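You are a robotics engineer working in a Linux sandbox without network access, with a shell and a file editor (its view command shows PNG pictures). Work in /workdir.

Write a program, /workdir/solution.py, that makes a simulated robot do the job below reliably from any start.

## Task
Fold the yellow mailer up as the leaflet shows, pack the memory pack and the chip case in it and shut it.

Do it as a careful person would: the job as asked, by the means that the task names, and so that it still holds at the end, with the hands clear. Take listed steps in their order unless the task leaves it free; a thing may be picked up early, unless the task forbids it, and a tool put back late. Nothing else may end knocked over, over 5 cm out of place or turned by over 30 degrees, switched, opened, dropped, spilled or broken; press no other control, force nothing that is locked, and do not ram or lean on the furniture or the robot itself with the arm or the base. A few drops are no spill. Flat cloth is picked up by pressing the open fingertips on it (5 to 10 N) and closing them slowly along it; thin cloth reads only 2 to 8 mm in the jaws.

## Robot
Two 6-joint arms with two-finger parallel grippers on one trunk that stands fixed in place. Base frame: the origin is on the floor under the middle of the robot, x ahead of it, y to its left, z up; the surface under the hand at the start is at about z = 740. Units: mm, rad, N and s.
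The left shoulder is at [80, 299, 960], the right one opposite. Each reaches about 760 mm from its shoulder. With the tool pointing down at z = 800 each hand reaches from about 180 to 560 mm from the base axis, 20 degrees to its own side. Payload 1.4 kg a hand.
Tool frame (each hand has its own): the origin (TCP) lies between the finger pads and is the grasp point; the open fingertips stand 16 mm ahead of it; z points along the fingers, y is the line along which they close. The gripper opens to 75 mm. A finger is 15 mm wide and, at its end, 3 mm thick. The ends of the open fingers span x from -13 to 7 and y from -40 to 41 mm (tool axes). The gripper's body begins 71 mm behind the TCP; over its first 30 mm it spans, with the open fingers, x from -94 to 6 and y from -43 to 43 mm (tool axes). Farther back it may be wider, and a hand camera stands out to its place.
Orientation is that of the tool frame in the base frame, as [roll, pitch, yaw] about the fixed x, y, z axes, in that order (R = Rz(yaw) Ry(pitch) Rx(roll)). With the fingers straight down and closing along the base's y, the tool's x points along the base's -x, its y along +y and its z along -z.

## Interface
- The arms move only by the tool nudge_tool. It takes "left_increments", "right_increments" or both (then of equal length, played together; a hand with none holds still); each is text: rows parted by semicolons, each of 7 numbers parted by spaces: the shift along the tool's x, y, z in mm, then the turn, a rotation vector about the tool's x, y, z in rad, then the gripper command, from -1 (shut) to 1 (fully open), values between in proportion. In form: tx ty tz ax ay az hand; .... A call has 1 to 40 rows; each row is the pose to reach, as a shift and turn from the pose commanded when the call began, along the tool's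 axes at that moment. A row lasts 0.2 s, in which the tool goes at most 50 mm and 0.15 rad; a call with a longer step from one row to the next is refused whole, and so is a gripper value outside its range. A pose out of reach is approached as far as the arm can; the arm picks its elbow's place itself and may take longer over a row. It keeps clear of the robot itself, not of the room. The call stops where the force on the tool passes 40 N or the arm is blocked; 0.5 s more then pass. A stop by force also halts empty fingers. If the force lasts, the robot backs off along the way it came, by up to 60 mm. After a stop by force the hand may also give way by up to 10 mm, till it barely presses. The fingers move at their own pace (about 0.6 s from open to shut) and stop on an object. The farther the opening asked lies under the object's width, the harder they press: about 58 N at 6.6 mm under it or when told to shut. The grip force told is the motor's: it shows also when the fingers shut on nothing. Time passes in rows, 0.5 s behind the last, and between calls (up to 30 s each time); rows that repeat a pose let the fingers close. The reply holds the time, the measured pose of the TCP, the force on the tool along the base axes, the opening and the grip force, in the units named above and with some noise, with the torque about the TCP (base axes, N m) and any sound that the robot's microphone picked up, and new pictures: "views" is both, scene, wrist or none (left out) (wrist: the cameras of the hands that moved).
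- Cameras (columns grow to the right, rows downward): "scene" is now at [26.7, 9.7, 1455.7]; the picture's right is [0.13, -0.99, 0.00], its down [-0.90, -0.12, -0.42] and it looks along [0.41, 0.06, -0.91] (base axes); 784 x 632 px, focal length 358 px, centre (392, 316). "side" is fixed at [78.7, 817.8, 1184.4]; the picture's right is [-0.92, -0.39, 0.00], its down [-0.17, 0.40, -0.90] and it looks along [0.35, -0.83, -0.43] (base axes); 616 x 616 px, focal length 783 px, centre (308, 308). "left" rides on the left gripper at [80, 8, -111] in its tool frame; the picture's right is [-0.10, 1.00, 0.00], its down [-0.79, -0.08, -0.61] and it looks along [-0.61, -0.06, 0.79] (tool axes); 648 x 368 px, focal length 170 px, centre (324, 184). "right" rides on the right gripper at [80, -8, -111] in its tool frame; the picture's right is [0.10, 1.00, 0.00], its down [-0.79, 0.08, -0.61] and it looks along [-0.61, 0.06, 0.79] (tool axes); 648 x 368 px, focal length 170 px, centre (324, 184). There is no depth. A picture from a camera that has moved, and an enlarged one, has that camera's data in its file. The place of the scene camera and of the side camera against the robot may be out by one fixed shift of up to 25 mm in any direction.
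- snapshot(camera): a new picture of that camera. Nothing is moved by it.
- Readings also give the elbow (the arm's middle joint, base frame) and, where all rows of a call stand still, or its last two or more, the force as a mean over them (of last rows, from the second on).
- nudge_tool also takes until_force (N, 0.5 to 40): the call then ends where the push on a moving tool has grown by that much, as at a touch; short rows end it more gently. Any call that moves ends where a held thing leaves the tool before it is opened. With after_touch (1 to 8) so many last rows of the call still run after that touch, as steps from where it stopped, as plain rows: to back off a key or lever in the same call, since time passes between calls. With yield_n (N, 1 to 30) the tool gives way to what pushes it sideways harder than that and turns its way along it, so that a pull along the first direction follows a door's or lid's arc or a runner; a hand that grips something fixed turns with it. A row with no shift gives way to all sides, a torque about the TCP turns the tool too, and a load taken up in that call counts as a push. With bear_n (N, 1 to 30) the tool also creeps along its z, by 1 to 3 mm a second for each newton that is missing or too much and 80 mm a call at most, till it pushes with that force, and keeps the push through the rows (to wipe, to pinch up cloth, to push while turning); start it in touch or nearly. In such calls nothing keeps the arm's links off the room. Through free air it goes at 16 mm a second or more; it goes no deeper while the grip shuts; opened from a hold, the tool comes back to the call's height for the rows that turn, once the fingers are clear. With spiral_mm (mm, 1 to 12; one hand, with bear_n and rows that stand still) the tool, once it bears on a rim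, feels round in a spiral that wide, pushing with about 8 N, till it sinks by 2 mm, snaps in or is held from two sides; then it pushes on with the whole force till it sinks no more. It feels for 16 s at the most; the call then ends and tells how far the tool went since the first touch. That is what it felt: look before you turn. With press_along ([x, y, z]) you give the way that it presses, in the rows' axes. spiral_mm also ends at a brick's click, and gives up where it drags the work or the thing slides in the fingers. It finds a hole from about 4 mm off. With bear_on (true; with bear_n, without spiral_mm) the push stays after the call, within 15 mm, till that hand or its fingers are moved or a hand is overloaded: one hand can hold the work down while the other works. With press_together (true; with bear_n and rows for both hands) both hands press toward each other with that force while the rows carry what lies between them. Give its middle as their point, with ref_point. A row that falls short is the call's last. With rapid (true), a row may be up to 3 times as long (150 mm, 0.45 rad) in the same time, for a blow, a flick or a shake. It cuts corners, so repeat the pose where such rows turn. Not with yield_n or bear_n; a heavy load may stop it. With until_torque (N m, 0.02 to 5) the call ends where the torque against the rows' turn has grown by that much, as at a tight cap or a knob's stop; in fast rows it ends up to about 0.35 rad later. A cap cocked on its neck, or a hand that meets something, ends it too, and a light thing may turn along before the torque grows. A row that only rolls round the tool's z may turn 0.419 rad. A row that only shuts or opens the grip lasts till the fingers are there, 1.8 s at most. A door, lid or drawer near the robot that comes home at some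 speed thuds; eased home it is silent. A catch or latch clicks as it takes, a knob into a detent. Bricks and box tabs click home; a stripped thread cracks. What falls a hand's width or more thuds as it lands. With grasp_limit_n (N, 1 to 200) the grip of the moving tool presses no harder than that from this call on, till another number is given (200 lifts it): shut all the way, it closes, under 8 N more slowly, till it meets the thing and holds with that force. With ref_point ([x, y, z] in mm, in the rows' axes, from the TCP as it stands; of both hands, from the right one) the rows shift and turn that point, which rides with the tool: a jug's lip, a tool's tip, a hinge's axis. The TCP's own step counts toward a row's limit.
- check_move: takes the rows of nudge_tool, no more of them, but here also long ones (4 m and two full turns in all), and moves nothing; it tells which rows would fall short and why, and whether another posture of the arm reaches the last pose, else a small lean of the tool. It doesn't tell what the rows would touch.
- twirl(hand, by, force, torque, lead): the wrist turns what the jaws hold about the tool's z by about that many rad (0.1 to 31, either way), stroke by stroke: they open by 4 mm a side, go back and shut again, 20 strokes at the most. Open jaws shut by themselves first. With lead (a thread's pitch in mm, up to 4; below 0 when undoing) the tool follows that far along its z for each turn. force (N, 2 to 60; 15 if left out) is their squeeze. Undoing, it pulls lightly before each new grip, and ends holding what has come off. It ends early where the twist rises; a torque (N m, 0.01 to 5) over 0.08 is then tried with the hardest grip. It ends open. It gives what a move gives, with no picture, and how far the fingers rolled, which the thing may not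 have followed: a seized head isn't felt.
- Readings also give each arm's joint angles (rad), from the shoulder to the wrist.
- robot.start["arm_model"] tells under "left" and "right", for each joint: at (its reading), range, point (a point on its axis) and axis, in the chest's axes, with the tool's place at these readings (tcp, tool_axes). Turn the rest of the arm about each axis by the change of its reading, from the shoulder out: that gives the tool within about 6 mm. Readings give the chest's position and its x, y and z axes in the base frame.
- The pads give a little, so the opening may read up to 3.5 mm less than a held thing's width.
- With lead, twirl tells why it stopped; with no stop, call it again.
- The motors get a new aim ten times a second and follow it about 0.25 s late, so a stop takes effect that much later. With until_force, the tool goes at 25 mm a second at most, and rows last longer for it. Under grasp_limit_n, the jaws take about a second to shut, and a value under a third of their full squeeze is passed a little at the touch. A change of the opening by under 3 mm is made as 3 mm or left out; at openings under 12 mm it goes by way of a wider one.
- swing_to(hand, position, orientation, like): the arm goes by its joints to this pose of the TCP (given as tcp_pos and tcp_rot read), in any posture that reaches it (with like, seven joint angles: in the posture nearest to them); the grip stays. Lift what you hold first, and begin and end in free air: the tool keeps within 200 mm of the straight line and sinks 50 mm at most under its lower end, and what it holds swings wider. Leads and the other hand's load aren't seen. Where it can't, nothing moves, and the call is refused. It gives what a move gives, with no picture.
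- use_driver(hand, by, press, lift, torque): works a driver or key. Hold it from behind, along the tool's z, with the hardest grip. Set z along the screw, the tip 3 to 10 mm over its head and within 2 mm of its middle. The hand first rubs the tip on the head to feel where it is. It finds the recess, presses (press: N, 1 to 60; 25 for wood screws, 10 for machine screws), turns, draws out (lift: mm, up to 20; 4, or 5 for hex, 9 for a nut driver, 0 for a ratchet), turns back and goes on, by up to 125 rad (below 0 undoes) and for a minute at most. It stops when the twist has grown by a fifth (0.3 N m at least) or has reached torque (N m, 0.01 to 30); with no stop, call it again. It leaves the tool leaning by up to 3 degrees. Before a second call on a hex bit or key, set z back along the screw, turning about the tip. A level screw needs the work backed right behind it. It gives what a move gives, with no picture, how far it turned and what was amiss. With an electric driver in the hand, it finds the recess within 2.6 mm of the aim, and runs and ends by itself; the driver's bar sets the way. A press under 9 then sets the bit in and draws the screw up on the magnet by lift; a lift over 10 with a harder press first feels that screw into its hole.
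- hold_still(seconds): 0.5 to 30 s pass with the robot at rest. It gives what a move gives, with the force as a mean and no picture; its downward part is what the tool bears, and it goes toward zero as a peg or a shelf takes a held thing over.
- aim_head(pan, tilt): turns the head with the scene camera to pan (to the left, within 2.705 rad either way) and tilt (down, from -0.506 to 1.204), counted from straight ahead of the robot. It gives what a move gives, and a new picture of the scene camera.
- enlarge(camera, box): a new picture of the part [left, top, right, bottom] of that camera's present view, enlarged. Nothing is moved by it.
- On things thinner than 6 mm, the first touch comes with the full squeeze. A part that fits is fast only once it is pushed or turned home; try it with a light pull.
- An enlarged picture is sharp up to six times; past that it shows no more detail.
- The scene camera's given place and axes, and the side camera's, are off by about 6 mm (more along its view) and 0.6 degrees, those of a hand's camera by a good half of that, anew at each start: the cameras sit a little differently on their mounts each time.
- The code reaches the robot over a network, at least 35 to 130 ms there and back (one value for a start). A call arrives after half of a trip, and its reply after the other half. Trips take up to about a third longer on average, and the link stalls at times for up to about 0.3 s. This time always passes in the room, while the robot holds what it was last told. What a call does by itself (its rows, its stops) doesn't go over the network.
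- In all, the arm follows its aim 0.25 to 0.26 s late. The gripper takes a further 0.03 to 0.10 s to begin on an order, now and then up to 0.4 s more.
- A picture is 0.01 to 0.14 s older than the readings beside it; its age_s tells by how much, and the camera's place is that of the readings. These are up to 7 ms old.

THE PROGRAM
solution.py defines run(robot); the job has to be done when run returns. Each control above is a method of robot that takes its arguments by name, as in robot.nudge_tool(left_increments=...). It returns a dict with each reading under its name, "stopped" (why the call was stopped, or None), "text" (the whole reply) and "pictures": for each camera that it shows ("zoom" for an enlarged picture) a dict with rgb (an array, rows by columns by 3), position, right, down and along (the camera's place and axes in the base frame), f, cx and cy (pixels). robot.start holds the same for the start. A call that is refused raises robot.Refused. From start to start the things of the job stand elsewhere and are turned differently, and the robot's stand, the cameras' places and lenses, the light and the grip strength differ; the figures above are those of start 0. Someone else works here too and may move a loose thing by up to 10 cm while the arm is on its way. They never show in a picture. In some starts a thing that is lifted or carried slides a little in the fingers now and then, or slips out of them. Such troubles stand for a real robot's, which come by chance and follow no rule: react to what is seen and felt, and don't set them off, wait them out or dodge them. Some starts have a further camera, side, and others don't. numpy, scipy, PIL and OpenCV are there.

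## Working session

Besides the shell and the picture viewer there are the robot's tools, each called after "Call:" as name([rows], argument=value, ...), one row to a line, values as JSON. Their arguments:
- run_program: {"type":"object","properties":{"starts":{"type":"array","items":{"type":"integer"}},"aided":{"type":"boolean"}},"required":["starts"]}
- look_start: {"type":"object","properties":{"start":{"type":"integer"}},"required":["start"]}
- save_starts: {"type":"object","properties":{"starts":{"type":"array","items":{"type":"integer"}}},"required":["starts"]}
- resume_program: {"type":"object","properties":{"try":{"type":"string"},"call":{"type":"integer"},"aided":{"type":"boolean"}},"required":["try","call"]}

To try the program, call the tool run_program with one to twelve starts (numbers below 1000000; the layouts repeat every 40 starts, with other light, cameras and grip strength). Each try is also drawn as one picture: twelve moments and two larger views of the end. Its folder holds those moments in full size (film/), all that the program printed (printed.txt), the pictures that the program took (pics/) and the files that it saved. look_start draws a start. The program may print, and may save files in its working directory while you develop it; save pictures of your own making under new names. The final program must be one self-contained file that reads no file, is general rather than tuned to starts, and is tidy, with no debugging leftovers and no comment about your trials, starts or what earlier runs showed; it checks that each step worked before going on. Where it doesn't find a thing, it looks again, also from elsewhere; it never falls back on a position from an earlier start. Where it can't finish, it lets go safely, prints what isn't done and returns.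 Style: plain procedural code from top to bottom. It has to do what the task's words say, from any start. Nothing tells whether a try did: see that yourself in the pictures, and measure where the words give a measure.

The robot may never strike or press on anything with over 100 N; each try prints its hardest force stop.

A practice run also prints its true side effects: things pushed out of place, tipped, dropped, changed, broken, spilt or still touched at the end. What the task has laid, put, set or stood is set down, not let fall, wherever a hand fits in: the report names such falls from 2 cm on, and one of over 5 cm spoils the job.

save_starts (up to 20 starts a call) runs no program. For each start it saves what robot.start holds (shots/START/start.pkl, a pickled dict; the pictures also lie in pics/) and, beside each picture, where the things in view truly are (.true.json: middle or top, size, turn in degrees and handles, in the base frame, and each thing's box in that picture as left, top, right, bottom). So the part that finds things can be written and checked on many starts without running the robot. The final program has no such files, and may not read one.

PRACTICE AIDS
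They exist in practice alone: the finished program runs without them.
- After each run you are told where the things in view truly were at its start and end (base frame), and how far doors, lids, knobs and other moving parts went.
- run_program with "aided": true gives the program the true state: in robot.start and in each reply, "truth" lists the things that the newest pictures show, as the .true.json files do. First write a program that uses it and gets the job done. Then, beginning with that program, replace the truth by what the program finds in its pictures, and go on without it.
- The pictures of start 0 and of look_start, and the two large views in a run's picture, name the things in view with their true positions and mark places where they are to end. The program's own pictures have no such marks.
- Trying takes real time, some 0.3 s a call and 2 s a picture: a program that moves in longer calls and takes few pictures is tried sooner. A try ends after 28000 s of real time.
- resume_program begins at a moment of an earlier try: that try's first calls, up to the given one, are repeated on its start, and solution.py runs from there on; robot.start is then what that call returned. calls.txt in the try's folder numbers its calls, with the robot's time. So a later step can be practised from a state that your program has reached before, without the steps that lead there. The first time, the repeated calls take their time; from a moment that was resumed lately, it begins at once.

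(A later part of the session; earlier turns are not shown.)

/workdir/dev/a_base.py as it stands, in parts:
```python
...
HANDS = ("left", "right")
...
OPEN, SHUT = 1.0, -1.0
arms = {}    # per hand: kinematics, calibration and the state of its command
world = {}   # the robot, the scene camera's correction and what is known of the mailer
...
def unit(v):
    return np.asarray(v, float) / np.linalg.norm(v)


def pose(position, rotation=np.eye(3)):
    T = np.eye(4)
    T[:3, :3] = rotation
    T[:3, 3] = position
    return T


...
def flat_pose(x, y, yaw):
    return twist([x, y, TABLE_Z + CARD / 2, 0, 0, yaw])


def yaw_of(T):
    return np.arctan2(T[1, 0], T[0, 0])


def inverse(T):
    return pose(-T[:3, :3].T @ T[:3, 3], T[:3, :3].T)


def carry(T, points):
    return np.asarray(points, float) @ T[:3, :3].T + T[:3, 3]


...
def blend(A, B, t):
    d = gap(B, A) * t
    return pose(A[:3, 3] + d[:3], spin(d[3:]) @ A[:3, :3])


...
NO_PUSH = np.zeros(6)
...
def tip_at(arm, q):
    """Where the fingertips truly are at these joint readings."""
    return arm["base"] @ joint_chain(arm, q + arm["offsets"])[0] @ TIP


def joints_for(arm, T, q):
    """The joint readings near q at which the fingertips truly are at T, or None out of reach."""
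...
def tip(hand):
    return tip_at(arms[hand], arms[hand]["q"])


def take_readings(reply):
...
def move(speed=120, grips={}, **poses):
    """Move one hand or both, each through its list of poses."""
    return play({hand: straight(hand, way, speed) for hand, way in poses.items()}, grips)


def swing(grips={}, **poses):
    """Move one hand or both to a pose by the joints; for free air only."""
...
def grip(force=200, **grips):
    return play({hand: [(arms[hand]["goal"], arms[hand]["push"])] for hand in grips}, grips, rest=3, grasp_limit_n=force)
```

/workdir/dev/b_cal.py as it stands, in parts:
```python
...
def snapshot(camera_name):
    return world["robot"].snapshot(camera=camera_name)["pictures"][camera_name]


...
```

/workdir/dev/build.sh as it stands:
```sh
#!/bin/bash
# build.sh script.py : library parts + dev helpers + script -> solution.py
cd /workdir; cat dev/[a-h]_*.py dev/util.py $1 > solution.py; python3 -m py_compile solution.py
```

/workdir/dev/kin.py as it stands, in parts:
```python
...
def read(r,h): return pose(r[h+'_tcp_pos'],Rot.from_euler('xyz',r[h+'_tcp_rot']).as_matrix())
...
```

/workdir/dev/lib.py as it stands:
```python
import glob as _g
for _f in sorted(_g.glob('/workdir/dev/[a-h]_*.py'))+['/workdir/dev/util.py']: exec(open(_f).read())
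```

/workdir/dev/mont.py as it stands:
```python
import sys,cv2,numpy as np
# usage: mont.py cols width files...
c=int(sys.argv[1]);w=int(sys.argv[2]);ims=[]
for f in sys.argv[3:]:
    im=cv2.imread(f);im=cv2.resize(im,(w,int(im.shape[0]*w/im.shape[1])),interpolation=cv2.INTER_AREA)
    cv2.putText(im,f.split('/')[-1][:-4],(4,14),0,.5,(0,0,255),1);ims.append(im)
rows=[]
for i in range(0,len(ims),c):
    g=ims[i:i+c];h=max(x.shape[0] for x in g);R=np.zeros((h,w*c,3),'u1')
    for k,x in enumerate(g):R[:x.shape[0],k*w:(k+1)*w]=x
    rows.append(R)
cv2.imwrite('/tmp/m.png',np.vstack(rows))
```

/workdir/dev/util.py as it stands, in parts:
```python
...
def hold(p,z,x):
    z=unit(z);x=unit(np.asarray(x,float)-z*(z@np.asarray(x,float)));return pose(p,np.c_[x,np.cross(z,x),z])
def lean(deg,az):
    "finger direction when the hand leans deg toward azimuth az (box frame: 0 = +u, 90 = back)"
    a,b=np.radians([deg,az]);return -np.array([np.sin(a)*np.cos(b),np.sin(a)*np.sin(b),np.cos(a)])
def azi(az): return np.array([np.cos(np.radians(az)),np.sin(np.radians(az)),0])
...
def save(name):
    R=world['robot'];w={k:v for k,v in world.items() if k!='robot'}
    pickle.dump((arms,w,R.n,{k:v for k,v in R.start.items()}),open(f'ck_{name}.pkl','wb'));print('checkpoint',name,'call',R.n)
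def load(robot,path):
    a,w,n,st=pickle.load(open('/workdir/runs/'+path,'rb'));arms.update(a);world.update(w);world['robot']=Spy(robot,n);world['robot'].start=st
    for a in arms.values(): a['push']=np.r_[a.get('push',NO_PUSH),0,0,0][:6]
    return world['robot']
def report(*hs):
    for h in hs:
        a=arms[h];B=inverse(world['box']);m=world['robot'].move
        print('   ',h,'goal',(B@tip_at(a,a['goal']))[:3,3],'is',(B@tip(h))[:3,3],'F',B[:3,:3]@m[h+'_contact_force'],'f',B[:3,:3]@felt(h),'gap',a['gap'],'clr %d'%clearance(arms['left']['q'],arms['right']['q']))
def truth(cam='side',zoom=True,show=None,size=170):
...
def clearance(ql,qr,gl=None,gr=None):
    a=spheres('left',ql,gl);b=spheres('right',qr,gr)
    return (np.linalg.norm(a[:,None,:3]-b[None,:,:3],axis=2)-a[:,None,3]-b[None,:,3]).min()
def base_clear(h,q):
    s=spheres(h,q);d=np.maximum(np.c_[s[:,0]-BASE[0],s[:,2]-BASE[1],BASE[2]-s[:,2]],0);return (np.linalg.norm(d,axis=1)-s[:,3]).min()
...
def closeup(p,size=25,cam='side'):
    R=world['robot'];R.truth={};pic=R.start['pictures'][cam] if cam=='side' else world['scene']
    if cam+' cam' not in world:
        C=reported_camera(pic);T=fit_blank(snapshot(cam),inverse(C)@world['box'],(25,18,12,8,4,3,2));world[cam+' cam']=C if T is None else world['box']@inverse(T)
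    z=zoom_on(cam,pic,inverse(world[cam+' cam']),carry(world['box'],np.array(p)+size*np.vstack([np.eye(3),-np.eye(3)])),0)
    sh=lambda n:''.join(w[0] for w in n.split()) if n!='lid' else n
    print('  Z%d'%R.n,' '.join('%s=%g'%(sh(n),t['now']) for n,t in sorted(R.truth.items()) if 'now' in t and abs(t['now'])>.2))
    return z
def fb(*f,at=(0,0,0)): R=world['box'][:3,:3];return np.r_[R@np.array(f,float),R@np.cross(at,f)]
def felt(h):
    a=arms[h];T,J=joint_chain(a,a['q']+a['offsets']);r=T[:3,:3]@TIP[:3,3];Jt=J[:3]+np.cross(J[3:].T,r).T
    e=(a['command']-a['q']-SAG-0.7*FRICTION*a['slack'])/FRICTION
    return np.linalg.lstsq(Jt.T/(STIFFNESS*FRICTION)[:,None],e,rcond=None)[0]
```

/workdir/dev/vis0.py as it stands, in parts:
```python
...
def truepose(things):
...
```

```bash
cd /workdir
cat >> dev/util.py <<'E'
def truebox():
    sys.path.insert(0,'/workdir/dev');import vis0
    R=world['robot'];R.truth={};R.snapshot(camera='scene');R.snapshot(camera='side') if 'side' in R.start['pictures'] else 0
    B=vis0.truepose(list(R.truth.values()));print('  box',B[:3,3],'%.1f'%np.degrees(yaw_of(B)),'moved',(inverse(world['box'])@B)[:2,3],'%.1f'%np.degrees(yaw_of(inverse(world['box'])@B)));return B
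def H(p,ln=0,az=0,cam=-90): return world['box']@hold(p,lean(ln,az),azi(cam))
def relax(*hs):
    for h in hs:
        a=arms[h];a['goal']=a['q'];a['slack']=np.zeros(6)
def up(d=40,*hs,**kw):
    move(**{h:[pose([0,0,d])@tip_at(arms[h],arms[h]['goal'])] for h in hs},**kw)
E
sed -n 1,22p dev/vis0.py | grep -n -A14 "def truepose"
cat > dev/x2.py <<'E'
def run(robot):
    robot=load(robot,'015_start3/ck_cal.pkl');B=world['box']
    goal=flat_pose(380,0,-np.pi/2)
    P=dict(left=np.array([-125,0,1.4]),right=np.array([125,0,1.4]))
    T={h:H(P[h],10,-135 if h=='left' else -45,-90) for h in HANDS}
    move(**{h:[pose([0,0,10])@T[h]] for h in HANDS})
    move(30,**{h:[T[h],(T[h],fb(0,0,-6))] for h in HANDS});report(*HANDS)
    way={h:[] for h in HANDS}
    for t in np.linspace(0,1,9)[1:]:
        for h in HANDS:
            p=carry(blend(B,goal,t),P[h]);d=unit(p-carry(blend(B,goal,t-.01),P[h]))
            way[h].append((pose(p,T[h][:3,:3]),np.r_[2.7*d+[0,0,-6],0,0,0]))
    move(50,**way);world['box']=goal;report(*HANDS)
    relax(*HANDS);up(50,*HANDS)
    world['box']=B=truebox()
    save('a')
    # pin back wall, lift the front edge
    L=H([-15,90,1.4],20,180,-90)
    move(left=[pose([0,0,40])@L],right=[H([30,-125,50],0,0,180)]);move(left=[pose([0,0,8])@L],right=[H([30,-118,8],0,0,180)]);report(*HANDS)
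    move(30,left=[L,(L,fb(0,0,-18))],right=[(H([30,-118,-1.4],0,0,180),fb(0,0,-1))]);report(*HANDS)
    to=unit([-45,200,0])
    def A(a,N=8,Ft=0):
        a=np.radians(a);r=np.array([0,-np.cos(a),np.sin(a)]);t=np.array([0,np.sin(a),np.cos(a)])
        return H(np.array([30,51.5,0])+161.8*r+[0,-3,-1.4],0,0,180),fb(*(N*to+Ft*t))
    move(30,right=[(A(0)[0],fb(0,3,-1)),A(0,8,-1)],left=[(L,fb(0,-3,-18))]);report(*HANDS);closeup([0,-50,30],110)
    move(50,right=[A(2,8,.5),A(5,8,1),A(10,8,1),A(15,6,1),A(20,5,0)]);report(*HANDS);closeup([0,-50,30],110)
    move(50,right=[A(30,3),A(40,2),A(50,2)]);report(*HANDS);closeup([0,-50,30],110)
    save('b')
E
dev/build.sh dev/x2.py
```

```text
(no output)
```

Call:
resume_program(try="015_start3", call=53, aided=true)

```text
start 3: the program crashed; ended at 96 s after 6 calls; force stops 0; side effects: none; picture: runs/028_start3/film.png
truly, at the start (base frame, mm): yellow mailer middle [456.0, -36.0, 741.0], turned -83.0 degrees; memory pack middle [476.0, 263.0, 748.0], turned 97.0 degrees; yellow mailer inside top [460.0, -35.0, 743.0], turned -83.0 degrees; chip case middle [499.0, -374.0, 748.0], turned 36.0 degrees; yellow mailer left inner wall middle [434.0, 148.0, 741.0], turned to -0.0 degrees (shut 90.0, open 0.0); yellow mailer right inner wall middle [479.0, -220.0, 741.0], turned to -0.0 degrees (shut 90.0, open 0.0)
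truly, at the end (base frame, mm): yellow mailer middle [409.0, -18.0, 742.0], turned -86.0 degrees; memory pack middle [476.0, 263.0, 748.0], turned 97.0 degrees; yellow mailer inside top [413.0, -17.0, 743.0], turned -86.0 degrees; chip case middle [499.0, -374.0, 748.0], turned 36.0 degrees; yellow mailer left wall top middle [398.0, 135.0, 742.0], turned to 0.7 degrees (shut 90.0, open 0.0); yellow mailer left outer wall middle [401.0, 103.0, 741.0], turned to -0.0 degrees (shut 90.0, open 0.0); yellow mailer right outer wall middle [417.0, -138.0, 741.0], turned to -0.0 degrees (shut 90.0, open 0.0); yellow mailer left inner wall middle [396.0, 167.0, 742.0], turned to -0.0 degrees (shut 90.0, open 0.0); yellow mailer right front ear middle [337.0, -133.0, 742.0], turned to 0.1 degrees (shut 90.0, open 0.0); yellow mailer right wall top middle [419.0, -171.0, 742.0], turned to 0.4 degrees (shut 90.0, open 0.0); yellow mailer left front ear middle [322.0, 86.0, 742.0], turned to 0.2 degrees (shut 90.0, open 0.0); yellow mailer right inner wall middle [422.0, -203.0, 742.0], turned to -0.0 degrees (shut 90.0, open 0.0); yellow mailer left back ear middle [481.0, 97.0, 742.0], turned to 0.2 degrees (shut 90.0, open 0.0); yellow mailer right back ear middle [496.0, -122.0, 742.0], turned to 0.0 degrees (shut 90.0, open 0.0); yellow mailer front wall middle [328.0, -23.0, 742.0], turned to 0.1 degrees (shut 90.0, open 0.0); yellow mailer back wall middle [490.0, -12.0, 741.0], turned to 0.0 degrees (shut 90.0, open 0.0)
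truly, parts that move: yellow mailer left inner wall turns from 90 (shut) to 0 (open) degrees: -0 at the start, -0 to -0 on the way, -0 at the end; yellow mailer right inner wall turns from 90 (shut) to 0 (open) degrees: -0 at the start, -0 to -0 on the way, -0 at the end; yellow mailer right outer wall turns from 90 (shut) to 0 (open) degrees: -0 at the start, -0 to -0 on the way, -0 at the end; yellow mailer left outer wall turns from 90 (shut) to 0 (open) degrees: -0 at the start, -0.1 to -0 on the way, -0 at the end; yellow mailer right wall top turns from 90 (shut) to 0 (open) degrees: 0.1 at the start, 0.1 to 0.4 on the way, 0.4 at the end; yellow mailer left wall top turns from 90 (shut) to 0 (open) degrees: 0.1 at the start, 0.1 to 0.7 on the way, 0.7 at the end; yellow mailer right front ear turns from 90 (shut) to 0 (open) degrees: 0 at the start, 0 to 0.1 on the way, 0.1 at the end; yellow mailer left front ear turns from 90 (shut) to 0 (open) degrees: 0.1 at the start, 0.1 to 0.2 on the way, 0.2 at the end
    left goal [-125.    -0.     1.4] is [-127.    -1.4    1.4] F [-2.1 -0.2  9.2] f [ 0.4  0.1 -7.2] gap 0.0 clr 191
    right goal [125.   -0.    1.4] is [126.1  -1.7   1.3] F [0.7 0.  8.9] f [-0.4  0.2 -7.4] gap 0.0 clr 191
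    left goal [-125.    -0.     1.4] is [-127.6   -4.2    1.6] F [2.6 5.2 3. ] f [-1.1 -2.  -5.6] gap 0.0 clr 194
    right goal [125.   -0.    1.4] is [130.3   2.8   2.4] F [0.6 9.8 3.7] f [-2.2 -2.8 -6.7] gap 0.0 clr 194
  box [408.9 -17.8 741.4] -86.1 moved [17.8 28.9] 3.9
checkpoint a call 59
Traceback (most recent call last):
  File "solution.py", line 520, in run
    move(left=[pose([0,0,40])@L],right=[H([30,-125,50],0,0,180)]);move(left=[pose([0,0,8])@L],right=[H([30,-118,8],0,0,180)]);report(*HANDS)
    ~~~~^^^^^^^^^^^^^^^^^^^^^^^^^^^^^^^^^^^^^^^^^^^^^^^^^^^^^^^^^
  File "solution.py", line 229, in move
    return play({hand: straight(hand, way, speed) for hand, way in poses.items()}, grips)
                       ~~~~~~~~^^^^^^^^^^^^^^^^^^
  File "solution.py", line 221, in straight
    raise Trouble("the %s hand cannot reach %s" % (hand, np.round(T[:3, 3])))
<run_path>.Trouble: the right hand cannot reach [286. -56. 791.]
```

```bash
cd /workdir; cat > dev/x2.py <<'E'
def run(robot):
    robot=load(robot,'028_start3/ck_a.pkl')
    def drag(goal,N,speed,ln=10,az=45,uu=125,g=SHUT,cam=-90):
        B=world['box']
        P=dict(left=np.array([-uu,0,1.4]),right=np.array([uu,0,1.4]))
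        T={h:H(P[h],ln,-180+az if h=='left' else -az,-180-cam if h=='left' else cam) for h in HANDS}
        move(grips=dict(left=g,right=g),**{h:[pose([0,0,40])@T[h],pose([0,0,10])@T[h]] for h in HANDS})
        move(30,**{h:[T[h],(T[h],fb(0,0,-N))] for h in HANDS});a={h:tip(h)[:3,3] for h in HANDS}
        way={h:[] for h in HANDS}
        for t in (.1,1):
            for h in HANDS:
                p=carry(blend(B,goal,t),P[h]);d=unit(p-carry(blend(B,goal,t-.01),P[h]))
                way[h].append((pose(p,T[h][:3,:3]),np.r_[.45*N*d+[0,0,-N],0,0,0]))
        move(speed,**way);print('N',N,'speed',speed,ln,az,uu,g,'tips moved',[B[:3,:3].T@(tip(h)[:3,3]-a[h]) for h in HANDS],[felt(h) for h in HANDS])
        relax(*HANDS);up(40,*HANDS)
        world['box']=truebox()
    s=-1
    for kw in(dict(N=3,speed=50),dict(N=12,speed=50),dict(N=6,speed=15),dict(N=6,speed=150),dict(N=6,speed=50,uu=65,ln=20,az=0),dict(N=6,speed=50,g=OPEN,ln=0,cam=-90),dict(N=6,speed=50,ln=35,az=0),dict(N=6,speed=50,ln=30,az=0,cam=0)):
        drag(world['box']@pose([0,40*s,0]),**kw);s=-s
E
dev/build.sh dev/x2.py
```

```text
(no output)
```

Call:
resume_program(try="028_start3", call=59, aided=true)

```text
start 3: the program ran to its end; ended at 156 s after 48 calls; force stops 0; side effects: none; picture: runs/029_start3/film.png
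truly, at the start (base frame, mm): yellow mailer middle [456.0, -36.0, 741.0], turned -83.0 degrees; memory pack middle [476.0, 263.0, 748.0], turned 97.0 degrees; yellow mailer inside top [460.0, -35.0, 743.0], turned -83.0 degrees; chip case middle [499.0, -374.0, 748.0], turned 36.0 degrees; yellow mailer left inner wall middle [434.0, 148.0, 741.0], turned to -0.0 degrees (shut 90.0, open 0.0); yellow mailer right inner wall middle [479.0, -220.0, 741.0], turned to -0.0 degrees (shut 90.0, open 0.0)
truly, at the end (base frame, mm): yellow mailer middle [373.0, -20.0, 742.0], turned -85.0 degrees; memory pack middle [476.0, 263.0, 748.0], turned 97.0 degrees; yellow mailer inside top [377.0, -20.0, 743.0], turned -85.0 degrees; chip case middle [499.0, -374.0, 748.0], turned 36.0 degrees; yellow mailer right outer wall middle [384.0, -140.0, 742.0], turned to -0.0 degrees (shut 90.0, open 0.0); yellow mailer right wall top middle [387.0, -173.0, 742.0], turned to 1.0 degrees (shut 90.0, open 0.0); yellow mailer left outer wall middle [363.0, 100.0, 742.0], turned to 0.0 degrees (shut 90.0, open 0.0); yellow mailer left wall top middle [360.0, 133.0, 742.0], turned to 0.6 degrees (shut 90.0, open 0.0); yellow mailer right inner wall middle [389.0, -204.0, 742.0], turned to 0.1 degrees (shut 90.0, open 0.0); yellow mailer left inner wall middle [357.0, 165.0, 742.0], turned to 0.0 degrees (shut 90.0, open 0.0); yellow mailer left back ear middle [443.0, 97.0, 742.0], turned to 0.2 degrees (shut 90.0, open 0.0); yellow mailer right back ear middle [462.0, -122.0, 742.0], turned to 0.1 degrees (shut 90.0, open 0.0); yellow mailer right front ear middle [304.0, -136.0, 742.0], turned to 0.1 degrees (shut 90.0, open 0.0); yellow mailer left front ear middle [284.0, 83.0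, 742.0], turned to 0.2 degrees (shut 90.0, open 0.0); yellow mailer back wall middle [454.0, -13.0, 742.0], turned to 0.0 degrees (shut 90.0, open 0.0); yellow mailer left lid wing middle [524.0, 95.0, 742.0], turned to 0.1 degrees (shut 90.0, open 0.0)
truly, parts that move: yellow mailer left inner wall turns from 90 (shut) to 0 (open) degrees: -0 at the start, -0 to 0.1 on the way, 0 at the end; yellow mailer right inner wall turns from 90 (shut) to 0 (open) degrees: -0 at the start, -0 to 0.1 on the way, 0.1 at the end; yellow mailer right outer wall turns from 90 (shut) to 0 (open) degrees: -0 at the start, -0.1 to 0.1 on the way, -0 at the end; yellow mailer left outer wall turns from 90 (shut) to 0 (open) degrees: -0 at the start, -0.1 to 0.1 on the way, 0 at the end; yellow mailer right wall top turns from 90 (shut) to 0 (open) degrees: 0.1 at the start, -0.1 to 1.1 on the way, 1 at the end; yellow mailer left wall top turns from 90 (shut) to 0 (open) degrees: 0.1 at the start, -0.1 to 1.1 on the way, 0.6 at the end; yellow mailer right front ear turns from 90 (shut) to 0 (open) degrees: 0 at the start, 0 to 0.1 on the way, 0.1 at the end; yellow mailer left front ear turns from 90 (shut) to 0 (open) degrees: 0.1 at the start, 0.1 to 0.2 on the way, 0.2 at the end
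N 3 speed 50 10 45 125 -1.0 tips moved [array([ -2.9, -38.2,   0.2]), array([ -0.2, -37.8,   0.5])] [array([-1.3, -0.6, -4.5]), array([-1.1,  0.4, -4.9])]
  box [387.4 -18.8 741.4] -86.1 moved [ -0.5 -21.6] -0.1
N 12 speed 50 10 45 125 -1.0 tips moved [array([ 1.6, 19.2, -0.3]), array([ 0.3, 19.6, -0.3])] [array([  6.9,   1.2, -11.7]), array([  7. ,  -0.1, -11.9])]
  box [406.8 -17.3 741.4] -86.0 moved [-0.2 19.4] 0.1
N 6 speed 15 10 45 125 -1.0 tips moved [array([ -1.6, -37.7,   0.2]), array([  1.5, -39.4,   0.6])] [array([-2.6, -0.8, -7.2]), array([-2.7,  0.1, -5.5])]
  box [374.4 -19.8 741.4] -86.2 moved [  0.3 -32.5] -0.2
N 6 speed 150 10 45 125 -1.0 tips moved [array([ 0.2, 26. , -0.2]), array([-0. , 26.3, -0.2])] [array([ 4.3,  0.1, -8.3]), array([ 4.3,  0.2, -7.1])]
  box [393.1 -18.3 741.4] -86.3 moved [-0.3 18.8] -0.1
N 6 speed 50 20 0 65 -1.0 tips moved [array([ -3.6, -39.8,   0.2]), array([  2.9, -35.7,   0.7])] [array([-2.9, -1.5, -7.3]), array([-2.8,  0.9, -6.3])]
  box [362.5 -20.2 741.4] -85.6 moved [ -0.1 -30.6] 0.7
N 6 speed 50 0 45 125 1.0 tips moved [array([ 2. , 38.4,  0.1]), array([-0.4, 39.5,  0. ])] [array([ 2.8,  0.4, -3.8]), array([ 2.7,  0. , -4.1])]
  box [388.6 -18.5 741.4] -85.5 moved [ 0.3 26.1] 0.1
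N 6 speed 50 35 0 125 -1.0 tips moved [array([ -0.8, -37.7,  -0.1]), array([  0.3, -37.8,   1. ])] [array([-2.7, -2.5, -7.6]), array([-2.7,  0.9, -7. ])]
  box [363.3 -20.5 741.4] -85.1 moved [  0.1 -25.4] 0.3
N 6 speed 50 30 0 125 -1.0 tips moved [array([-0.4, 13.4,  0.1]), array([ 1.5, 13.8, -0.1])] [array([  6.1,  -1. , -11.9]), array([ 5.5,  1.3, -8.9])]
  box [373.3 -19.8 741.4] -85.0 moved [ 0.1 10. ] 0.2
```

```bash
cd /workdir
cat > dev/x2.py <<'E'
def run(robot):
    robot=load(robot,'028_start3/ck_a.pkl');robot.n=107
    for h,a in arms.items():
        take_readings(robot.start if 0 else robot.r.start);a.update(goal=a['q'],command=a['q'],slack=np.zeros(6),push=NO_PUSH,grip=SHUT)
    world['box']=B=truebox()
    L=H([-15,90,1.4],20,-160,-90)
    R=lambda v,z:H([30,v,z],8,-90,0)
    move(left=[pose([0,0,40])@L],right=[R(-125,50)]);move(left=[pose([0,0,8])@L],right=[R(-117,8)]);report(*HANDS)
    save('a')
    move(30,left=[L,(L,fb(0,0,-18))],right=[(R(-117,-1.4),fb(0,0,-1))]);report(*HANDS)
    to=unit([-45,200,0])
    def A(a,N=8,Ft=0):
        a=np.radians(a);r=np.array([0,-np.cos(a),np.sin(a)]);t=np.array([0,np.sin(a),np.cos(a)])
        return R(51.5+161.8*r[1]-3,161.8*r[2]-1.4),fb(*(N*to+Ft*t))
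    move(30,right=[(A(0)[0],fb(0,3,-1)),A(0,8,-1)],left=[(L,fb(0,-3,-18))]);report(*HANDS);closeup([0,-50,30],110)
    move(50,right=[A(2,8,.5),A(5,8,1),A(10,8,1),A(15,6,1),A(20,5,0)]);report(*HANDS);closeup([0,-50,30],110)
    move(50,right=[A(30,3),A(40,2),A(50,2)]);report(*HANDS);closeup([0,-50,30],110)
    save('b')
E
dev/build.sh dev/x2.py; tail -2 runs/029_start3/calls.txt
```

```text
106 156.0 s snapshot
107 156.1 s snapshot
```

Call:
resume_program(try="029_start3", call=107, aided=true)

```text
start 3: the program crashed; ended at 171 s after 11 calls; force stops 0; side effects: mailer back is still touched; picture: runs/030_start3/film.png
truly, at the start (base frame, mm): yellow mailer middle [456.0, -36.0, 741.0], turned -83.0 degrees; memory pack middle [476.0, 263.0, 748.0], turned 97.0 degrees; yellow mailer inside top [460.0, -35.0, 743.0], turned -83.0 degrees; chip case middle [499.0, -374.0, 748.0], turned 36.0 degrees; yellow mailer left inner wall middle [434.0, 148.0, 741.0], turned to -0.0 degrees (shut 90.0, open 0.0); yellow mailer right inner wall middle [479.0, -220.0, 741.0], turned to -0.0 degrees (shut 90.0, open 0.0)
truly, at the end (base frame, mm): yellow mailer middle [373.0, -20.0, 742.0], turned -85.0 degrees; memory pack middle [476.0, 263.0, 748.0], turned 97.0 degrees; yellow mailer inside top [377.0, -20.0, 743.0], turned -85.0 degrees; chip case middle [499.0, -374.0, 748.0], turned 36.0 degrees; yellow mailer back wall middle [454.0, -13.0, 741.0], turned to 0.0 degrees (shut 90.0, open 0.0); yellow mailer lid middle [533.0, -6.0, 742.0], turned to 0.1 degrees (shut 90.0, open 0.0); yellow mailer left back ear middle [443.0, 97.0, 742.0], turned to 0.2 degrees (shut 90.0, open 0.0); yellow mailer left lid wing middle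 [524.0, 95.0, 742.0], turned to 0.2 degrees (shut 90.0, open 0.0); yellow mailer front wall middle [293.0, -27.0, 742.0], turned to 0.2 degrees (shut 90.0, open 0.0); yellow mailer left outer wall middle [363.0, 100.0, 742.0], turned to 0.0 degrees (shut 90.0, open 0.0); yellow mailer right back ear middle [462.0, -122.0, 742.0], turned to 0.1 degrees (shut 90.0, open 0.0); yellow mailer right lid wing middle [542.0, -106.0, 742.0], turned to 0.2 degrees (shut 90.0, open 0.0); yellow mailer right front ear middle [303.0, -136.0, 742.0], turned to 0.1 degrees (shut 90.0, open 0.0); yellow mailer tuck flap middle [608.0, 1.0, 742.0], turned to 0.0 degrees (shut 90.0, open 0.0); yellow mailer left wall top middle [360.0, 133.0, 742.0], turned to 0.6 degrees (shut 90.0, open 0.0); yellow mailer right outer wall middle [384.0, -140.0, 742.0], turned to 0.3 degrees (shut 90.0, open 0.0)
truly, parts that move: yellow mailer left inner wall turns from 90 (shut) to 0 (open) degrees: -0 at the start, -0 to 0.1 on the way, 0 at the end; yellow mailer right inner wall turns from 90 (shut) to 0 (open) degrees: -0 at the start, -0 to 0.1 on the way, 0.1 at the end; yellow mailer left wall top turns from 90 (shut) to 0 (open) degrees: 0.7 at the start, -0.1 to 1.1 on the way, 0.6 at the end; yellow mailer left outer wall turns from 90 (shut) to 0 (open) degrees: -0 at the start, -0.1 to 0.1 on the way, 0 at the end; yellow mailer right outer wall turns from 90 (shut) to 0 (open) degrees: -0 at the start, -0.1 to 0.3 on the way, 0.3 at the end; yellow mailer right front ear turns from 90 (shut) to 0 (open) degrees: 0.1 at the start, 0.1 to 0.1 on the way, 0.1 at the end; yellow mailer right wall top turns from 90 (shut) to 0 (open) degrees: 0.4 at the start, -0.1 to 1.1 on the way, 1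 at the end; yellow mailer left front ear turns from 90 (shut) to 0 (open) degrees: 0.2 at the start, 0.2 to 0.2 on the way, 0.2 at the end
  box [373.3 -19.8 741.4] -85.0 moved [ -0.5 -35.7] 1.1
    left goal [-15.   90.    9.4] is [-12.6  92.4  20. ] F [-1.   1.7  2.3] f [ 1.4  0.6 -4.2] gap 0.0 clr 64
    right goal [  30. -117.    8.] is [  31.8 -113.1   14.2] F [-1.1 -0.4  2.4] f [-0.4  0.7 -3.7] gap 0.0 clr 64
checkpoint a call 111
    left goal [-15.   90.    1.4] is [-19.8  90.   -0.1] F [-0.8  1.7 17.4] f [  1.1   0.  -19.5] gap 0.0 clr 65
    right goal [  30.  -117.    -1.4] is [  31.2 -112.6    4.6] F [-0.8  0.6  3.1] f [-0.4  0.4 -3.8] gap 0.0 clr 65
    left goal [-15.   90.    1.4] is [-21.   87.9  -0.7] F [-1.7  2.7 20.3] f [  1.3  -2.8 -19.7] gap 0.0 clr 27
    right goal [  30.  -113.3   -1.4] is [  3.2 -65.   18.2] F [ 1.2 -2.2  0.2] f [-0.8  1.6 -0.7] gap 0.0 clr 27
  Z115 row=0.3
    left goal [-15.   90.    1.4] is [-21.   87.8  -0.7] F [-1.5  3.4 19.7] f [  1.3  -2.8 -19.6] gap 0.0 clr 44
    right goal [  30.  -103.5   53.9] is [  9.8 -65.7  73.5] F [-0.5 -2.6 -4.2] f [-0.3 -0.1 -1.1] gap 0.0 clr 44
  Z117 row=0.3
   call 118 ['right hand out of reach, approached as far as the arm can: row 5 (row 5: the arm would meet the other arm; short by 7.0 mm and 0.0 rad)']
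Traceback (most recent call last):
  File "solution.py", line 518, in run
    move(50,right=[A(30,3),A(40,2),A(50,2)]);report(*HANDS);closeup([0,-50,30],110)
    ~~~~^^^^^^^^^^^^^^^^^^^^^^^^^^^^^^^^^^^^
  File "solution.py", line 229, in move
    return play({hand: straight(hand, way, speed) for hand, way in poses.items()}, grips)
  File "solution.py", line 204, in play
    raise Trouble("the arm was stopped: %s" % reply["stopped"])
<run_path>.Trouble: the arm was stopped: None
```

```bash
cd /workdir; cat > dev/off.py <<'E'
exec(open('/workdir/dev/lib.py').read())
class _R: pass
load(_R.__new__(_R) if 0 else type('r',(),dict(start={},Refused=Exception))(),'028_start3/ck_a.pkl')
world['box']=flat_pose(375,0,-np.pi/2)
Q0=np.array([0.3,0.6,1.5,0.8,1.57,0.0])
def chk(left=None,right=None,gl=0,gr=0):
    q={h:joints_for(arms[h],T,Q0) for h,T in(('left',left),('right',right)) if T is not None}
    s=' '.join('%s:%s'%(h[0],'NO' if x is None else 'base%d j3=%.1f j6=%d'%(base_clear(h,x),x[2],np.degrees(x[5]))) for h,x in q.items())
    if len(q)==2 and all(x is not None for x in q.values()): s+=' clr %d'%clearance(q['left'],q['right'],gl,gr)
    return s
E
cat > /tmp/a.py <<'E'
exec(open('/workdir/dev/off.py').read())
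for ll,la,lc in((20,180,-90),(35,180,-90),(35,180,-120),(35,-160,-150),(40,160,-150)):
  for rl,ra,rc in((8,-90,0),(20,-25,0),(30,-15,0),(20,-25,-90)):
    print((ll,la,lc),(rl,ra,rc),'|'.join(chk(H([-8,90,1.4],ll,la,lc),H([12,51.5-165*np.cos(a),162*np.sin(a)],rl,ra,rc)) for a in(0,.8)))
E
python3 /tmp/a.py
```

```text
(20, 180, -90) (8, -90, 0) l:base222 j3=0.9 j6=29 r:base52 j3=1.9 j6=-25 clr 80|l:base222 j3=0.9 j6=29 r:base148 j3=1.6 j6=-32 clr 18
(20, 180, -90) (20, -25, 0) l:base222 j3=0.9 j6=29 r:base51 j3=2.2 j6=-31 clr 86|l:base222 j3=0.9 j6=29 r:base144 j3=1.9 j6=-37 clr 75
(20, 180, -90) (30, -15, 0) l:base222 j3=0.9 j6=29 r:base52 j3=2.4 j6=-33 clr 95|l:base222 j3=0.9 j6=29 r:base141 j3=2.1 j6=-39 clr 85
(20, 180, -90) (20, -25, -90) l:base222 j3=0.9 j6=29 r:base3 j3=2.2 j6=51 clr 78|l:base222 j3=0.9 j6=29 r:base130 j3=1.9 j6=45 clr 81
(35, 180, -90) (8, -90, 0) l:base219 j3=1.2 j6=27 r:base52 j3=1.9 j6=-25 clr 82|l:base219 j3=1.2 j6=27 r:base148 j3=1.6 j6=-32 clr 44
(35, 180, -90) (20, -25, 0) l:base219 j3=1.2 j6=27 r:base51 j3=2.2 j6=-31 clr 99|l:base219 j3=1.2 j6=27 r:base144 j3=1.9 j6=-37 clr 99
(35, 180, -90) (30, -15, 0) l:base219 j3=1.2 j6=27 r:base52 j3=2.4 j6=-33 clr 112|l:base219 j3=1.2 j6=27 r:base141 j3=2.1 j6=-39 clr 113
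(35, 180, -90) (20, -25, -90) l:base219 j3=1.2 j6=27 r:base3 j3=2.2 j6=51 clr 102|l:base219 j3=1.2 j6=27 r:base130 j3=1.9 j6=45 clr 113
(35, 180, -120) (8, -90, 0) l:base226 j3=1.2 j6=4 r:base52 j3=1.9 j6=-25 clr 100|l:base226 j3=1.2 j6=4 r:base148 j3=1.6 j6=-32 clr 33
(35, 180, -120) (20, -25, 0) l:base226 j3=1.2 j6=4 r:base51 j3=2.2 j6=-31 clr 125|l:base226 j3=1.2 j6=4 r:base144 j3=1.9 j6=-37 clr 90
(35, 180, -120) (30, -15, 0) l:base226 j3=1.2 j6=4 r:base52 j3=2.4 j6=-33 clr 140|l:base226 j3=1.2 j6=4 r:base141 j3=2.1 j6=-39 clr 127
(35, 180, -120) (20, -25, -90) l:base226 j3=1.2 j6=4 r:base3 j3=2.2 j6=51 clr 127|l:base226 j3=1.2 j6=4 r:base130 j3=1.9 j6=45 clr 119
(35, -160, -150) (8, -90, 0) l:base236 j3=1.6 j6=-21 r:base52 j3=1.9 j6=-25 clr 97|l:base236 j3=1.6 j6=-21 r:base148 j3=1.6 j6=-32 clr 2
(35, -160, -150) (20, -25, 0) l:base236 j3=1.6 j6=-21 r:base51 j3=2.2 j6=-31 clr 111|l:base236 j3=1.6 j6=-21 r:base144 j3=1.9 j6=-37 clr 61
(35, -160, -150) (30, -15, 0) l:base236 j3=1.6 j6=-21 r:base52 j3=2.4 j6=-33 clr 132|l:base236 j3=1.6 j6=-21 r:base141 j3=2.1 j6=-39 clr 91
(35, -160, -150) (20, -25, -90) l:base236 j3=1.6 j6=-21 r:base3 j3=2.2 j6=51 clr 97|l:base236 j3=1.6 j6=-21 r:base130 j3=1.9 j6=45 clr 84
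(40, 160, -150) (8, -90, 0) l:base227 j3=0.6 j6=-26 r:base52 j3=1.9 j6=-25 clr 96|l:base227 j3=0.6 j6=-26 r:base148 j3=1.6 j6=-32 clr 34
(40, 160, -150) (20, -25, 0) l:base227 j3=0.6 j6=-26 r:base51 j3=2.2 j6=-31 clr 128|l:base227 j3=0.6 j6=-26 r:base144 j3=1.9 j6=-37 clr 98
(40, 160, -150) (30, -15, 0) l:base227 j3=0.6 j6=-26 r:base52 j3=2.4 j6=-33 clr 158|l:base227 j3=0.6 j6=-26 r:base141 j3=2.1 j6=-39 clr 124
(40, 160, -150) (20, -25, -90) l:base227 j3=0.6 j6=-26 r:base3 j3=2.2 j6=51 clr 137|l:base227 j3=0.6 j6=-26 r:base130 j3=1.9 j6=45 clr 127
```

```bash
cd /workdir; cat > dev/x2.py <<'E'
def run(robot):
    robot=load(robot,'028_start3/ck_a.pkl')
    def drag(goal,N=12,speed=50,ln=10,az=45,uu=125,g=SHUT,cam=-90):
        B=world['box']
        P=dict(left=np.array([-uu,0,1.4]),right=np.array([uu,0,1.4]))
        T={h:H(P[h],ln,-180+az if h=='left' else -az,-180-cam if h=='left' else cam) for h in HANDS}
        move(grips=dict(left=g,right=g),**{h:[pose([0,0,40])@T[h],pose([0,0,10])@T[h]] for h in HANDS})
        move(30,**{h:[T[h],(T[h],fb(0,0,-N))] for h in HANDS});a={h:tip(h)[:3,3] for h in HANDS}
        way={h:[] for h in HANDS}
        for t in (.1,1):
            for h in HANDS:
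                p=carry(blend(B,goal,t),P[h]);d=unit(p-carry(blend(B,goal,t-.01),P[h]))
                way[h].append((pose(p,T[h][:3,:3]),np.r_[.6*N*d+[0,0,-N],0,0,0]))
        move(speed,**way)
        relax(*HANDS);up(40,*HANDS)
        world['box']=truebox()
    drag(flat_pose(375,0,-np.pi/2));B=world['box']
    up(60,*HANDS);save('flat')
    L=H([-8,90,1.4],35,180,-120)
    R=lambda v,z:H([17,v,z],20,-25,0)
    move(left=[pose([0,0,40])@L],right=[R(-125,50)]);move(left=[pose([0,0,8])@L],right=[R(-117,8)]);report(*HANDS)
    move(30,left=[L,(L,fb(0,0,-18))],right=[(R(-117,0),fb(0,0,-2))]);report(*HANDS)
    to=unit([-25,200,0])
    def A(a,N=8,Ft=0):
        a=np.radians(a);r=np.array([0,-np.cos(a),np.sin(a)]);t=np.array([0,np.sin(a),np.cos(a)])
        return R(51.5+161.8*r[1]-3,161.8*r[2]),fb(*(N*to+Ft*t))
    move(30,right=[(A(0)[0],fb(0,3,-2))],left=[(L,fb(0,-3,-18))]);report(*HANDS);closeup([10,-110,5],20)
    move(30,right=[A(0,8,-1)]);report(*HANDS);closeup([10,-110,5],20)
    move(50,right=[A(2,8,.5),A(5,8,1),A(10,8,1),A(15,6,1),A(20,5,0)]);report(*HANDS);closeup([0,-50,30],110)
    move(50,right=[A(30,3),A(40,2),A(50,2)]);report(*HANDS);closeup([0,-50,30],110)
    save('b')
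E
dev/build.sh dev/x2.py
```

```text
(no output)
```

Call:
resume_program(try="028_start3", call=59, aided=true)

```text
start 3: the program ran to its end; ended at 123 s after 19 calls; force stops 0; side effects: mailer back is still touched; picture: runs/031_start3/film.png
truly, at the start (base frame, mm): yellow mailer middle [456.0, -36.0, 741.0], turned -83.0 degrees; memory pack middle [476.0, 263.0, 748.0], turned 97.0 degrees; yellow mailer inside top [460.0, -35.0, 743.0], turned -83.0 degrees; chip case middle [499.0, -374.0, 748.0], turned 36.0 degrees; yellow mailer left inner wall middle [434.0, 148.0, 741.0], turned to -0.0 degrees (shut 90.0, open 0.0); yellow mailer right inner wall middle [479.0, -220.0, 741.0], turned to -0.0 degrees (shut 90.0, open 0.0)
truly, at the end (base frame, mm): yellow mailer middle [368.0, 1.0, 742.0], turned -88.0 degrees; memory pack middle [476.0, 263.0, 748.0], turned 97.0 degrees; yellow mailer inside top [372.0, 1.0, 743.0], turned -88.0 degrees; chip case middle [499.0, -374.0, 748.0], turned 36.0 degrees; yellow mailer back wall middle [449.0, 3.0, 741.0], turned to 0.3 degrees (shut 90.0, open 0.0); yellow mailer lid middle [528.0, 6.0, 741.0], turned to 0.1 degrees (shut 90.0, open 0.0); yellow mailer left back ear middle [444.0, 113.0, 742.0], turned to 0.2 degrees (shut 90.0, open 0.0); yellow mailer left lid wing middle [525.0, 107.0, 742.0], turned to 0.2 degrees (shut 90.0, open 0.0); yellow mailer right back ear middle [451.0, -107.0, 742.0], turned to 0.1 degrees (shut 90.0, open 0.0); yellow mailer left outer wall middle [364.0, 121.0, 742.0], turned to 0.4 degrees (shut 90.0, open 0.0); yellow mailer right lid wing middle [531.0, -95.0, 742.0], turned to 0.1 degrees (shut 90.0, open 0.0); yellow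 mailer front wall middle [287.0, -1.0, 742.0], turned to 0.5 degrees (shut 90.0, open 0.0); yellow mailer tuck flap middle [604.0, 8.0, 742.0], turned to -0.0 degrees (shut 90.0, open 0.0); yellow mailer left wall top middle [363.0, 154.0, 742.0], turned to 0.7 degrees (shut 90.0, open 0.0); yellow mailer right outer wall middle [371.0, -120.0, 742.0], turned to 0.4 degrees (shut 90.0, open 0.0); yellow mailer right front ear middle [291.0, -111.0, 742.0], turned to 0.0 degrees (shut 90.0, open 0.0)
truly, parts that move: yellow mailer left inner wall turns from 90 (shut) to 0 (open) degrees: -0 at the start, -0 to -0 on the way, 0 at the end; yellow mailer right inner wall turns from 90 (shut) to 0 (open) degrees: -0 at the start, -0 to -0 on the way, -0 at the end; yellow mailer left wall top turns from 90 (shut) to 0 (open) degrees: 0.7 at the start, 0.7 to 0.8 on the way, 0.7 at the end; yellow mailer left outer wall turns from 90 (shut) to 0 (open) degrees: -0 at the start, -0.1 to 0.4 on the way, 0.4 at the end; yellow mailer right outer wall turns from 90 (shut) to 0 (open) degrees: -0 at the start, -0 to 0.4 on the way, 0.4 at the end; yellow mailer right front ear turns from 90 (shut) to 0 (open) degrees: 0.1 at the start, 0 to 0.1 on the way, 0 at the end; yellow mailer right wall top turns from 90 (shut) to 0 (open) degrees: 0.4 at the start, 0.4 to 0.5 on the way, 0.5 at the end; yellow mailer left front ear turns from 90 (shut) to 0 (open) degrees: 0.2 at the start, 0.2 to 0.2 on the way, 0.2 at the end
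  box [367.6   0.7 741.4] -88.3 moved [-21.3 -39.9] -2.3
checkpoint flat call 66
    left goal [-8.  90.   9.4] is [-9.7 87.6 10.4] F [-0.2  1.4  2.4] f [ 0.8  0.2 -0.3] gap 0.0 clr 134
    right goal [  17. -117.    8.] is [  21.8 -121.2    4.8] F [-1.3 -1.3  3.5] f [-0.6  0.5 -1.7] gap 0.0 clr 134
    left goal [-8.  90.   1.4] is [-12.8  88.2   0.1] F [-2.6 -1.5 23. ] f [  0.9  -0.1 -18. ] gap 0.0 clr 135
    right goal [  17. -117.   -0.] is [  21.7 -121.9    0.9] F [ 0.1 -2.  11.5] f [-1.6  1.7 -8.2] gap 0.0 clr 135
    left goal [-8.  90.   1.4] is [-14.2  85.3  -0.8] F [-2.7 -0.3 23. ] f [  1.   -3.  -17.9] gap 0.0 clr 132
    right goal [  17.  -113.3   -0. ] is [  22.  -120.1    1. ] F [  5.4 -10.3   9.9] f [-1.7  5.1 -8.3] gap 0.0 clr 132
  Z72 
    left goal [-8.  90.   1.4] is [-14.2  85.5  -0.9] F [-3.7 -0.5 23.3] f [  1.2  -3.1 -18.3] gap 0.0 clr 127
    right goal [  17.  -113.3   -0. ] is [  19.1 -110.7    2.5] F [  5.2 -10.3   4.6] f [-2.5  8.8 -5.9] gap 0.0 clr 127
  Z74 
    left goal [-8.  90.   1.4] is [-14.2  85.2  -0.9] F [-3.7 -0.4 22.5] f [  1.1  -3.1 -18.3] gap 0.0 clr 117
    right goal [  17.  -103.5   55.3] is [  1.8 -73.2  70.1] F [ 0.5 -1.9 -4.5] f [ 1.1 -0.4  2.5] gap 0.0 clr 117
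  Z76 bw=0.3 fw=0.5 low=0.4 row=0.4
    left goal [-8.  90.   1.4] is [-14.2  85.2  -1. ] F [-3.4  1.9 21.9] f [  1.2  -3.1 -18.6] gap 0.0 clr 97
    right goal [ 17.  -55.5 123.9] is [ 12.  -42.6 128.1] F [ 5.9 -6.6 -1.5] f [ 0.3 -0.3  0.4] gap 0.0 clr 97
  Z78 bw=0.3 fw=0.5 low=0.4 lwt=0.7 row=0.4
checkpoint b call 78
```

```bash
cd /workdir; ls runs/031_start3/pics | tail -8; python3 dev/mont.py 2 500 $(ls runs/031_start3/pics/*zoom.png | tail -4)
```

```text
092_zoom.json
092_zoom.png
095_zoom.json
095_zoom.png
097_zoom.json
097_zoom.png
099_zoom.json
099_zoom.png
```

View /tmp/m.png

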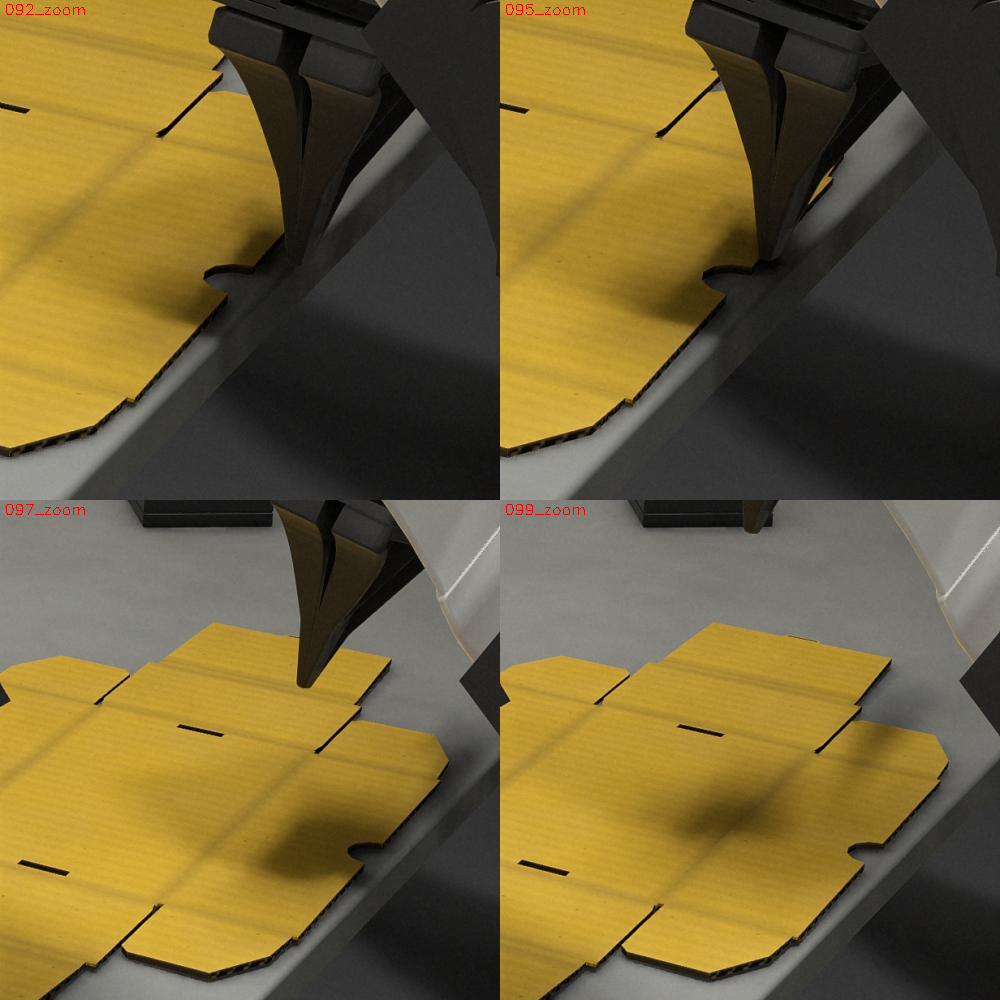

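```bash
cd /workdir
cat >> dev/util.py <<'E'
def drag(goal,N=12,speed=50,ln=10,az=45,uu=125,g=SHUT,cam=-90):
    B=world['box']
    P=dict(left=np.array([-uu,0,1.4]),right=np.array([uu,0,1.4]))
    T={h:H(P[h],ln,-180+az if h=='left' else -az,-180-cam if h=='left' else cam) for h in HANDS}
    move(grips=dict(left=g,right=g),**{h:[pose([0,0,40])@T[h],pose([0,0,10])@T[h]] for h in HANDS})
    move(30,**{h:[T[h],(T[h],fb(0,0,-N))] for h in HANDS})
    way={h:[] for h in HANDS}
    for t in (.1,1):
        for h in HANDS:
            p=carry(blend(B,goal,t),P[h]);d=unit(p-carry(blend(B,goal,t-.01),P[h]))
            way[h].append((pose(p,T[h][:3,:3]),np.r_[.6*N*d+[0,0,-N],0,0,0]))
    move(speed,**way)
    relax(*HANDS);up(40,*HANDS)
    world['box']=truebox()
def pin(h,T,N=18,z=40):
    move(**{h:[pose([0,0,z])@T,pose([0,0,8])@T]});move(30,**{h:[T,(T,fb(0,0,-N))]})
def ang(name):
    R=world['robot'];return R.truth[name]['now'] if name in R.truth else None
E
cat > /tmp/a.py <<'E'
exec(open('/workdir/dev/off.py').read())
world['box']=flat_pose(330,0,-np.pi/2)
for r in((45,-30,-30),(45,-45,-45),(50,-20,-20),(50,-30,-120),(50,-30,60)):
    print(r,'|'.join(chk(H([-50,10,1.4],25,180,-120),H([60,-51.5-48*np.cos(a),48*np.sin(a)-3],*r)) for a in(-.3,1.)))
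E
python3 /tmp/a.py
```

```text
(45, -30, -30) l:base103 j3=1.9 j6=6 r:base9 j3=2.9 j6=-3 clr 129|l:base103 j3=1.9 j6=6 r:base6 j3=2.8 j6=-6 clr 123
(45, -45, -45) l:base103 j3=1.9 j6=6 r:base-7 j3=2.9 j6=11 clr 129|l:base103 j3=1.9 j6=6 r:base-18 j3=2.8 j6=8 clr 122
(50, -20, -20) l:base103 j3=1.9 j6=6 r:base16 j3=2.9 j6=-14 clr 137|l:base103 j3=1.9 j6=6 r:base30 j3=2.8 j6=-17 clr 130
(50, -30, -120) l:base103 j3=1.9 j6=6 r:base-18 j3=2.9 j6=75 clr 153|l:base103 j3=1.9 j6=6 r:base8 j3=2.9 j6=72 clr 142
(50, -30, 60) l:base103 j3=1.9 j6=6 r:NO|l:base103 j3=1.9 j6=6 r:NO
```

```bash
cd /workdir; cat > dev/x2.py <<'E'
def run(robot):
    robot=load(robot,'031_start3/ck_flat.pkl')
    drag(flat_pose(392,0,-np.pi/2));up(60,*HANDS);save('flat');B=world['box']
    swing(right=H([150,-20,120],15,0,-90))
    Z=lambda:closeup([-50,-95,12],30)
    def P(ph,z=0,g=75,vi=-42):
        a=np.radians(ph);d=np.array([0,-np.cos(a),np.sin(a)])*(g/2+1.5)
        return B@hold(np.array([-50,vi,1.4+z])+d,lean(ph,90),azi(180)),-d
    for sq,N in((12,18),(18,22)):
        move(left=[P(-3,60)[0]],grips=dict(left=OPEN));move(left=[P(-3,8)[0]])
        T,d=P(-3);move(30,left=[T,(T,fb(0,0,-N,at=d)+fb(0,0,-2,at=-d))]);report('left')
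        grip(sq,left=SHUT);report('left');print(robot.move['left_finger_force']);Z()
        g=arms['left']['gap']
        W=lambda ph:(P(ph,g=g)[0],fb(0,0,-N,at=P(ph,g=g)[1])+fb(0,0,2,at=-P(ph,g=g)[1]))
        move(60,left=[W(4),W(10),W(16)]);report('left');Z()
        if arms['left']['gap']>60:
            move(60,left=[W(22),W(28)]);report('left');Z()
        ok=arms['left']['gap']>60
        if ok: robot.hold_still(seconds=4)
        grip(left=OPEN);up(40,'left');Z()
        if ok: break
        world['box']=B=truebox()
    save('a')
E
dev/build.sh dev/x2.py
```

```text
(no output)
```

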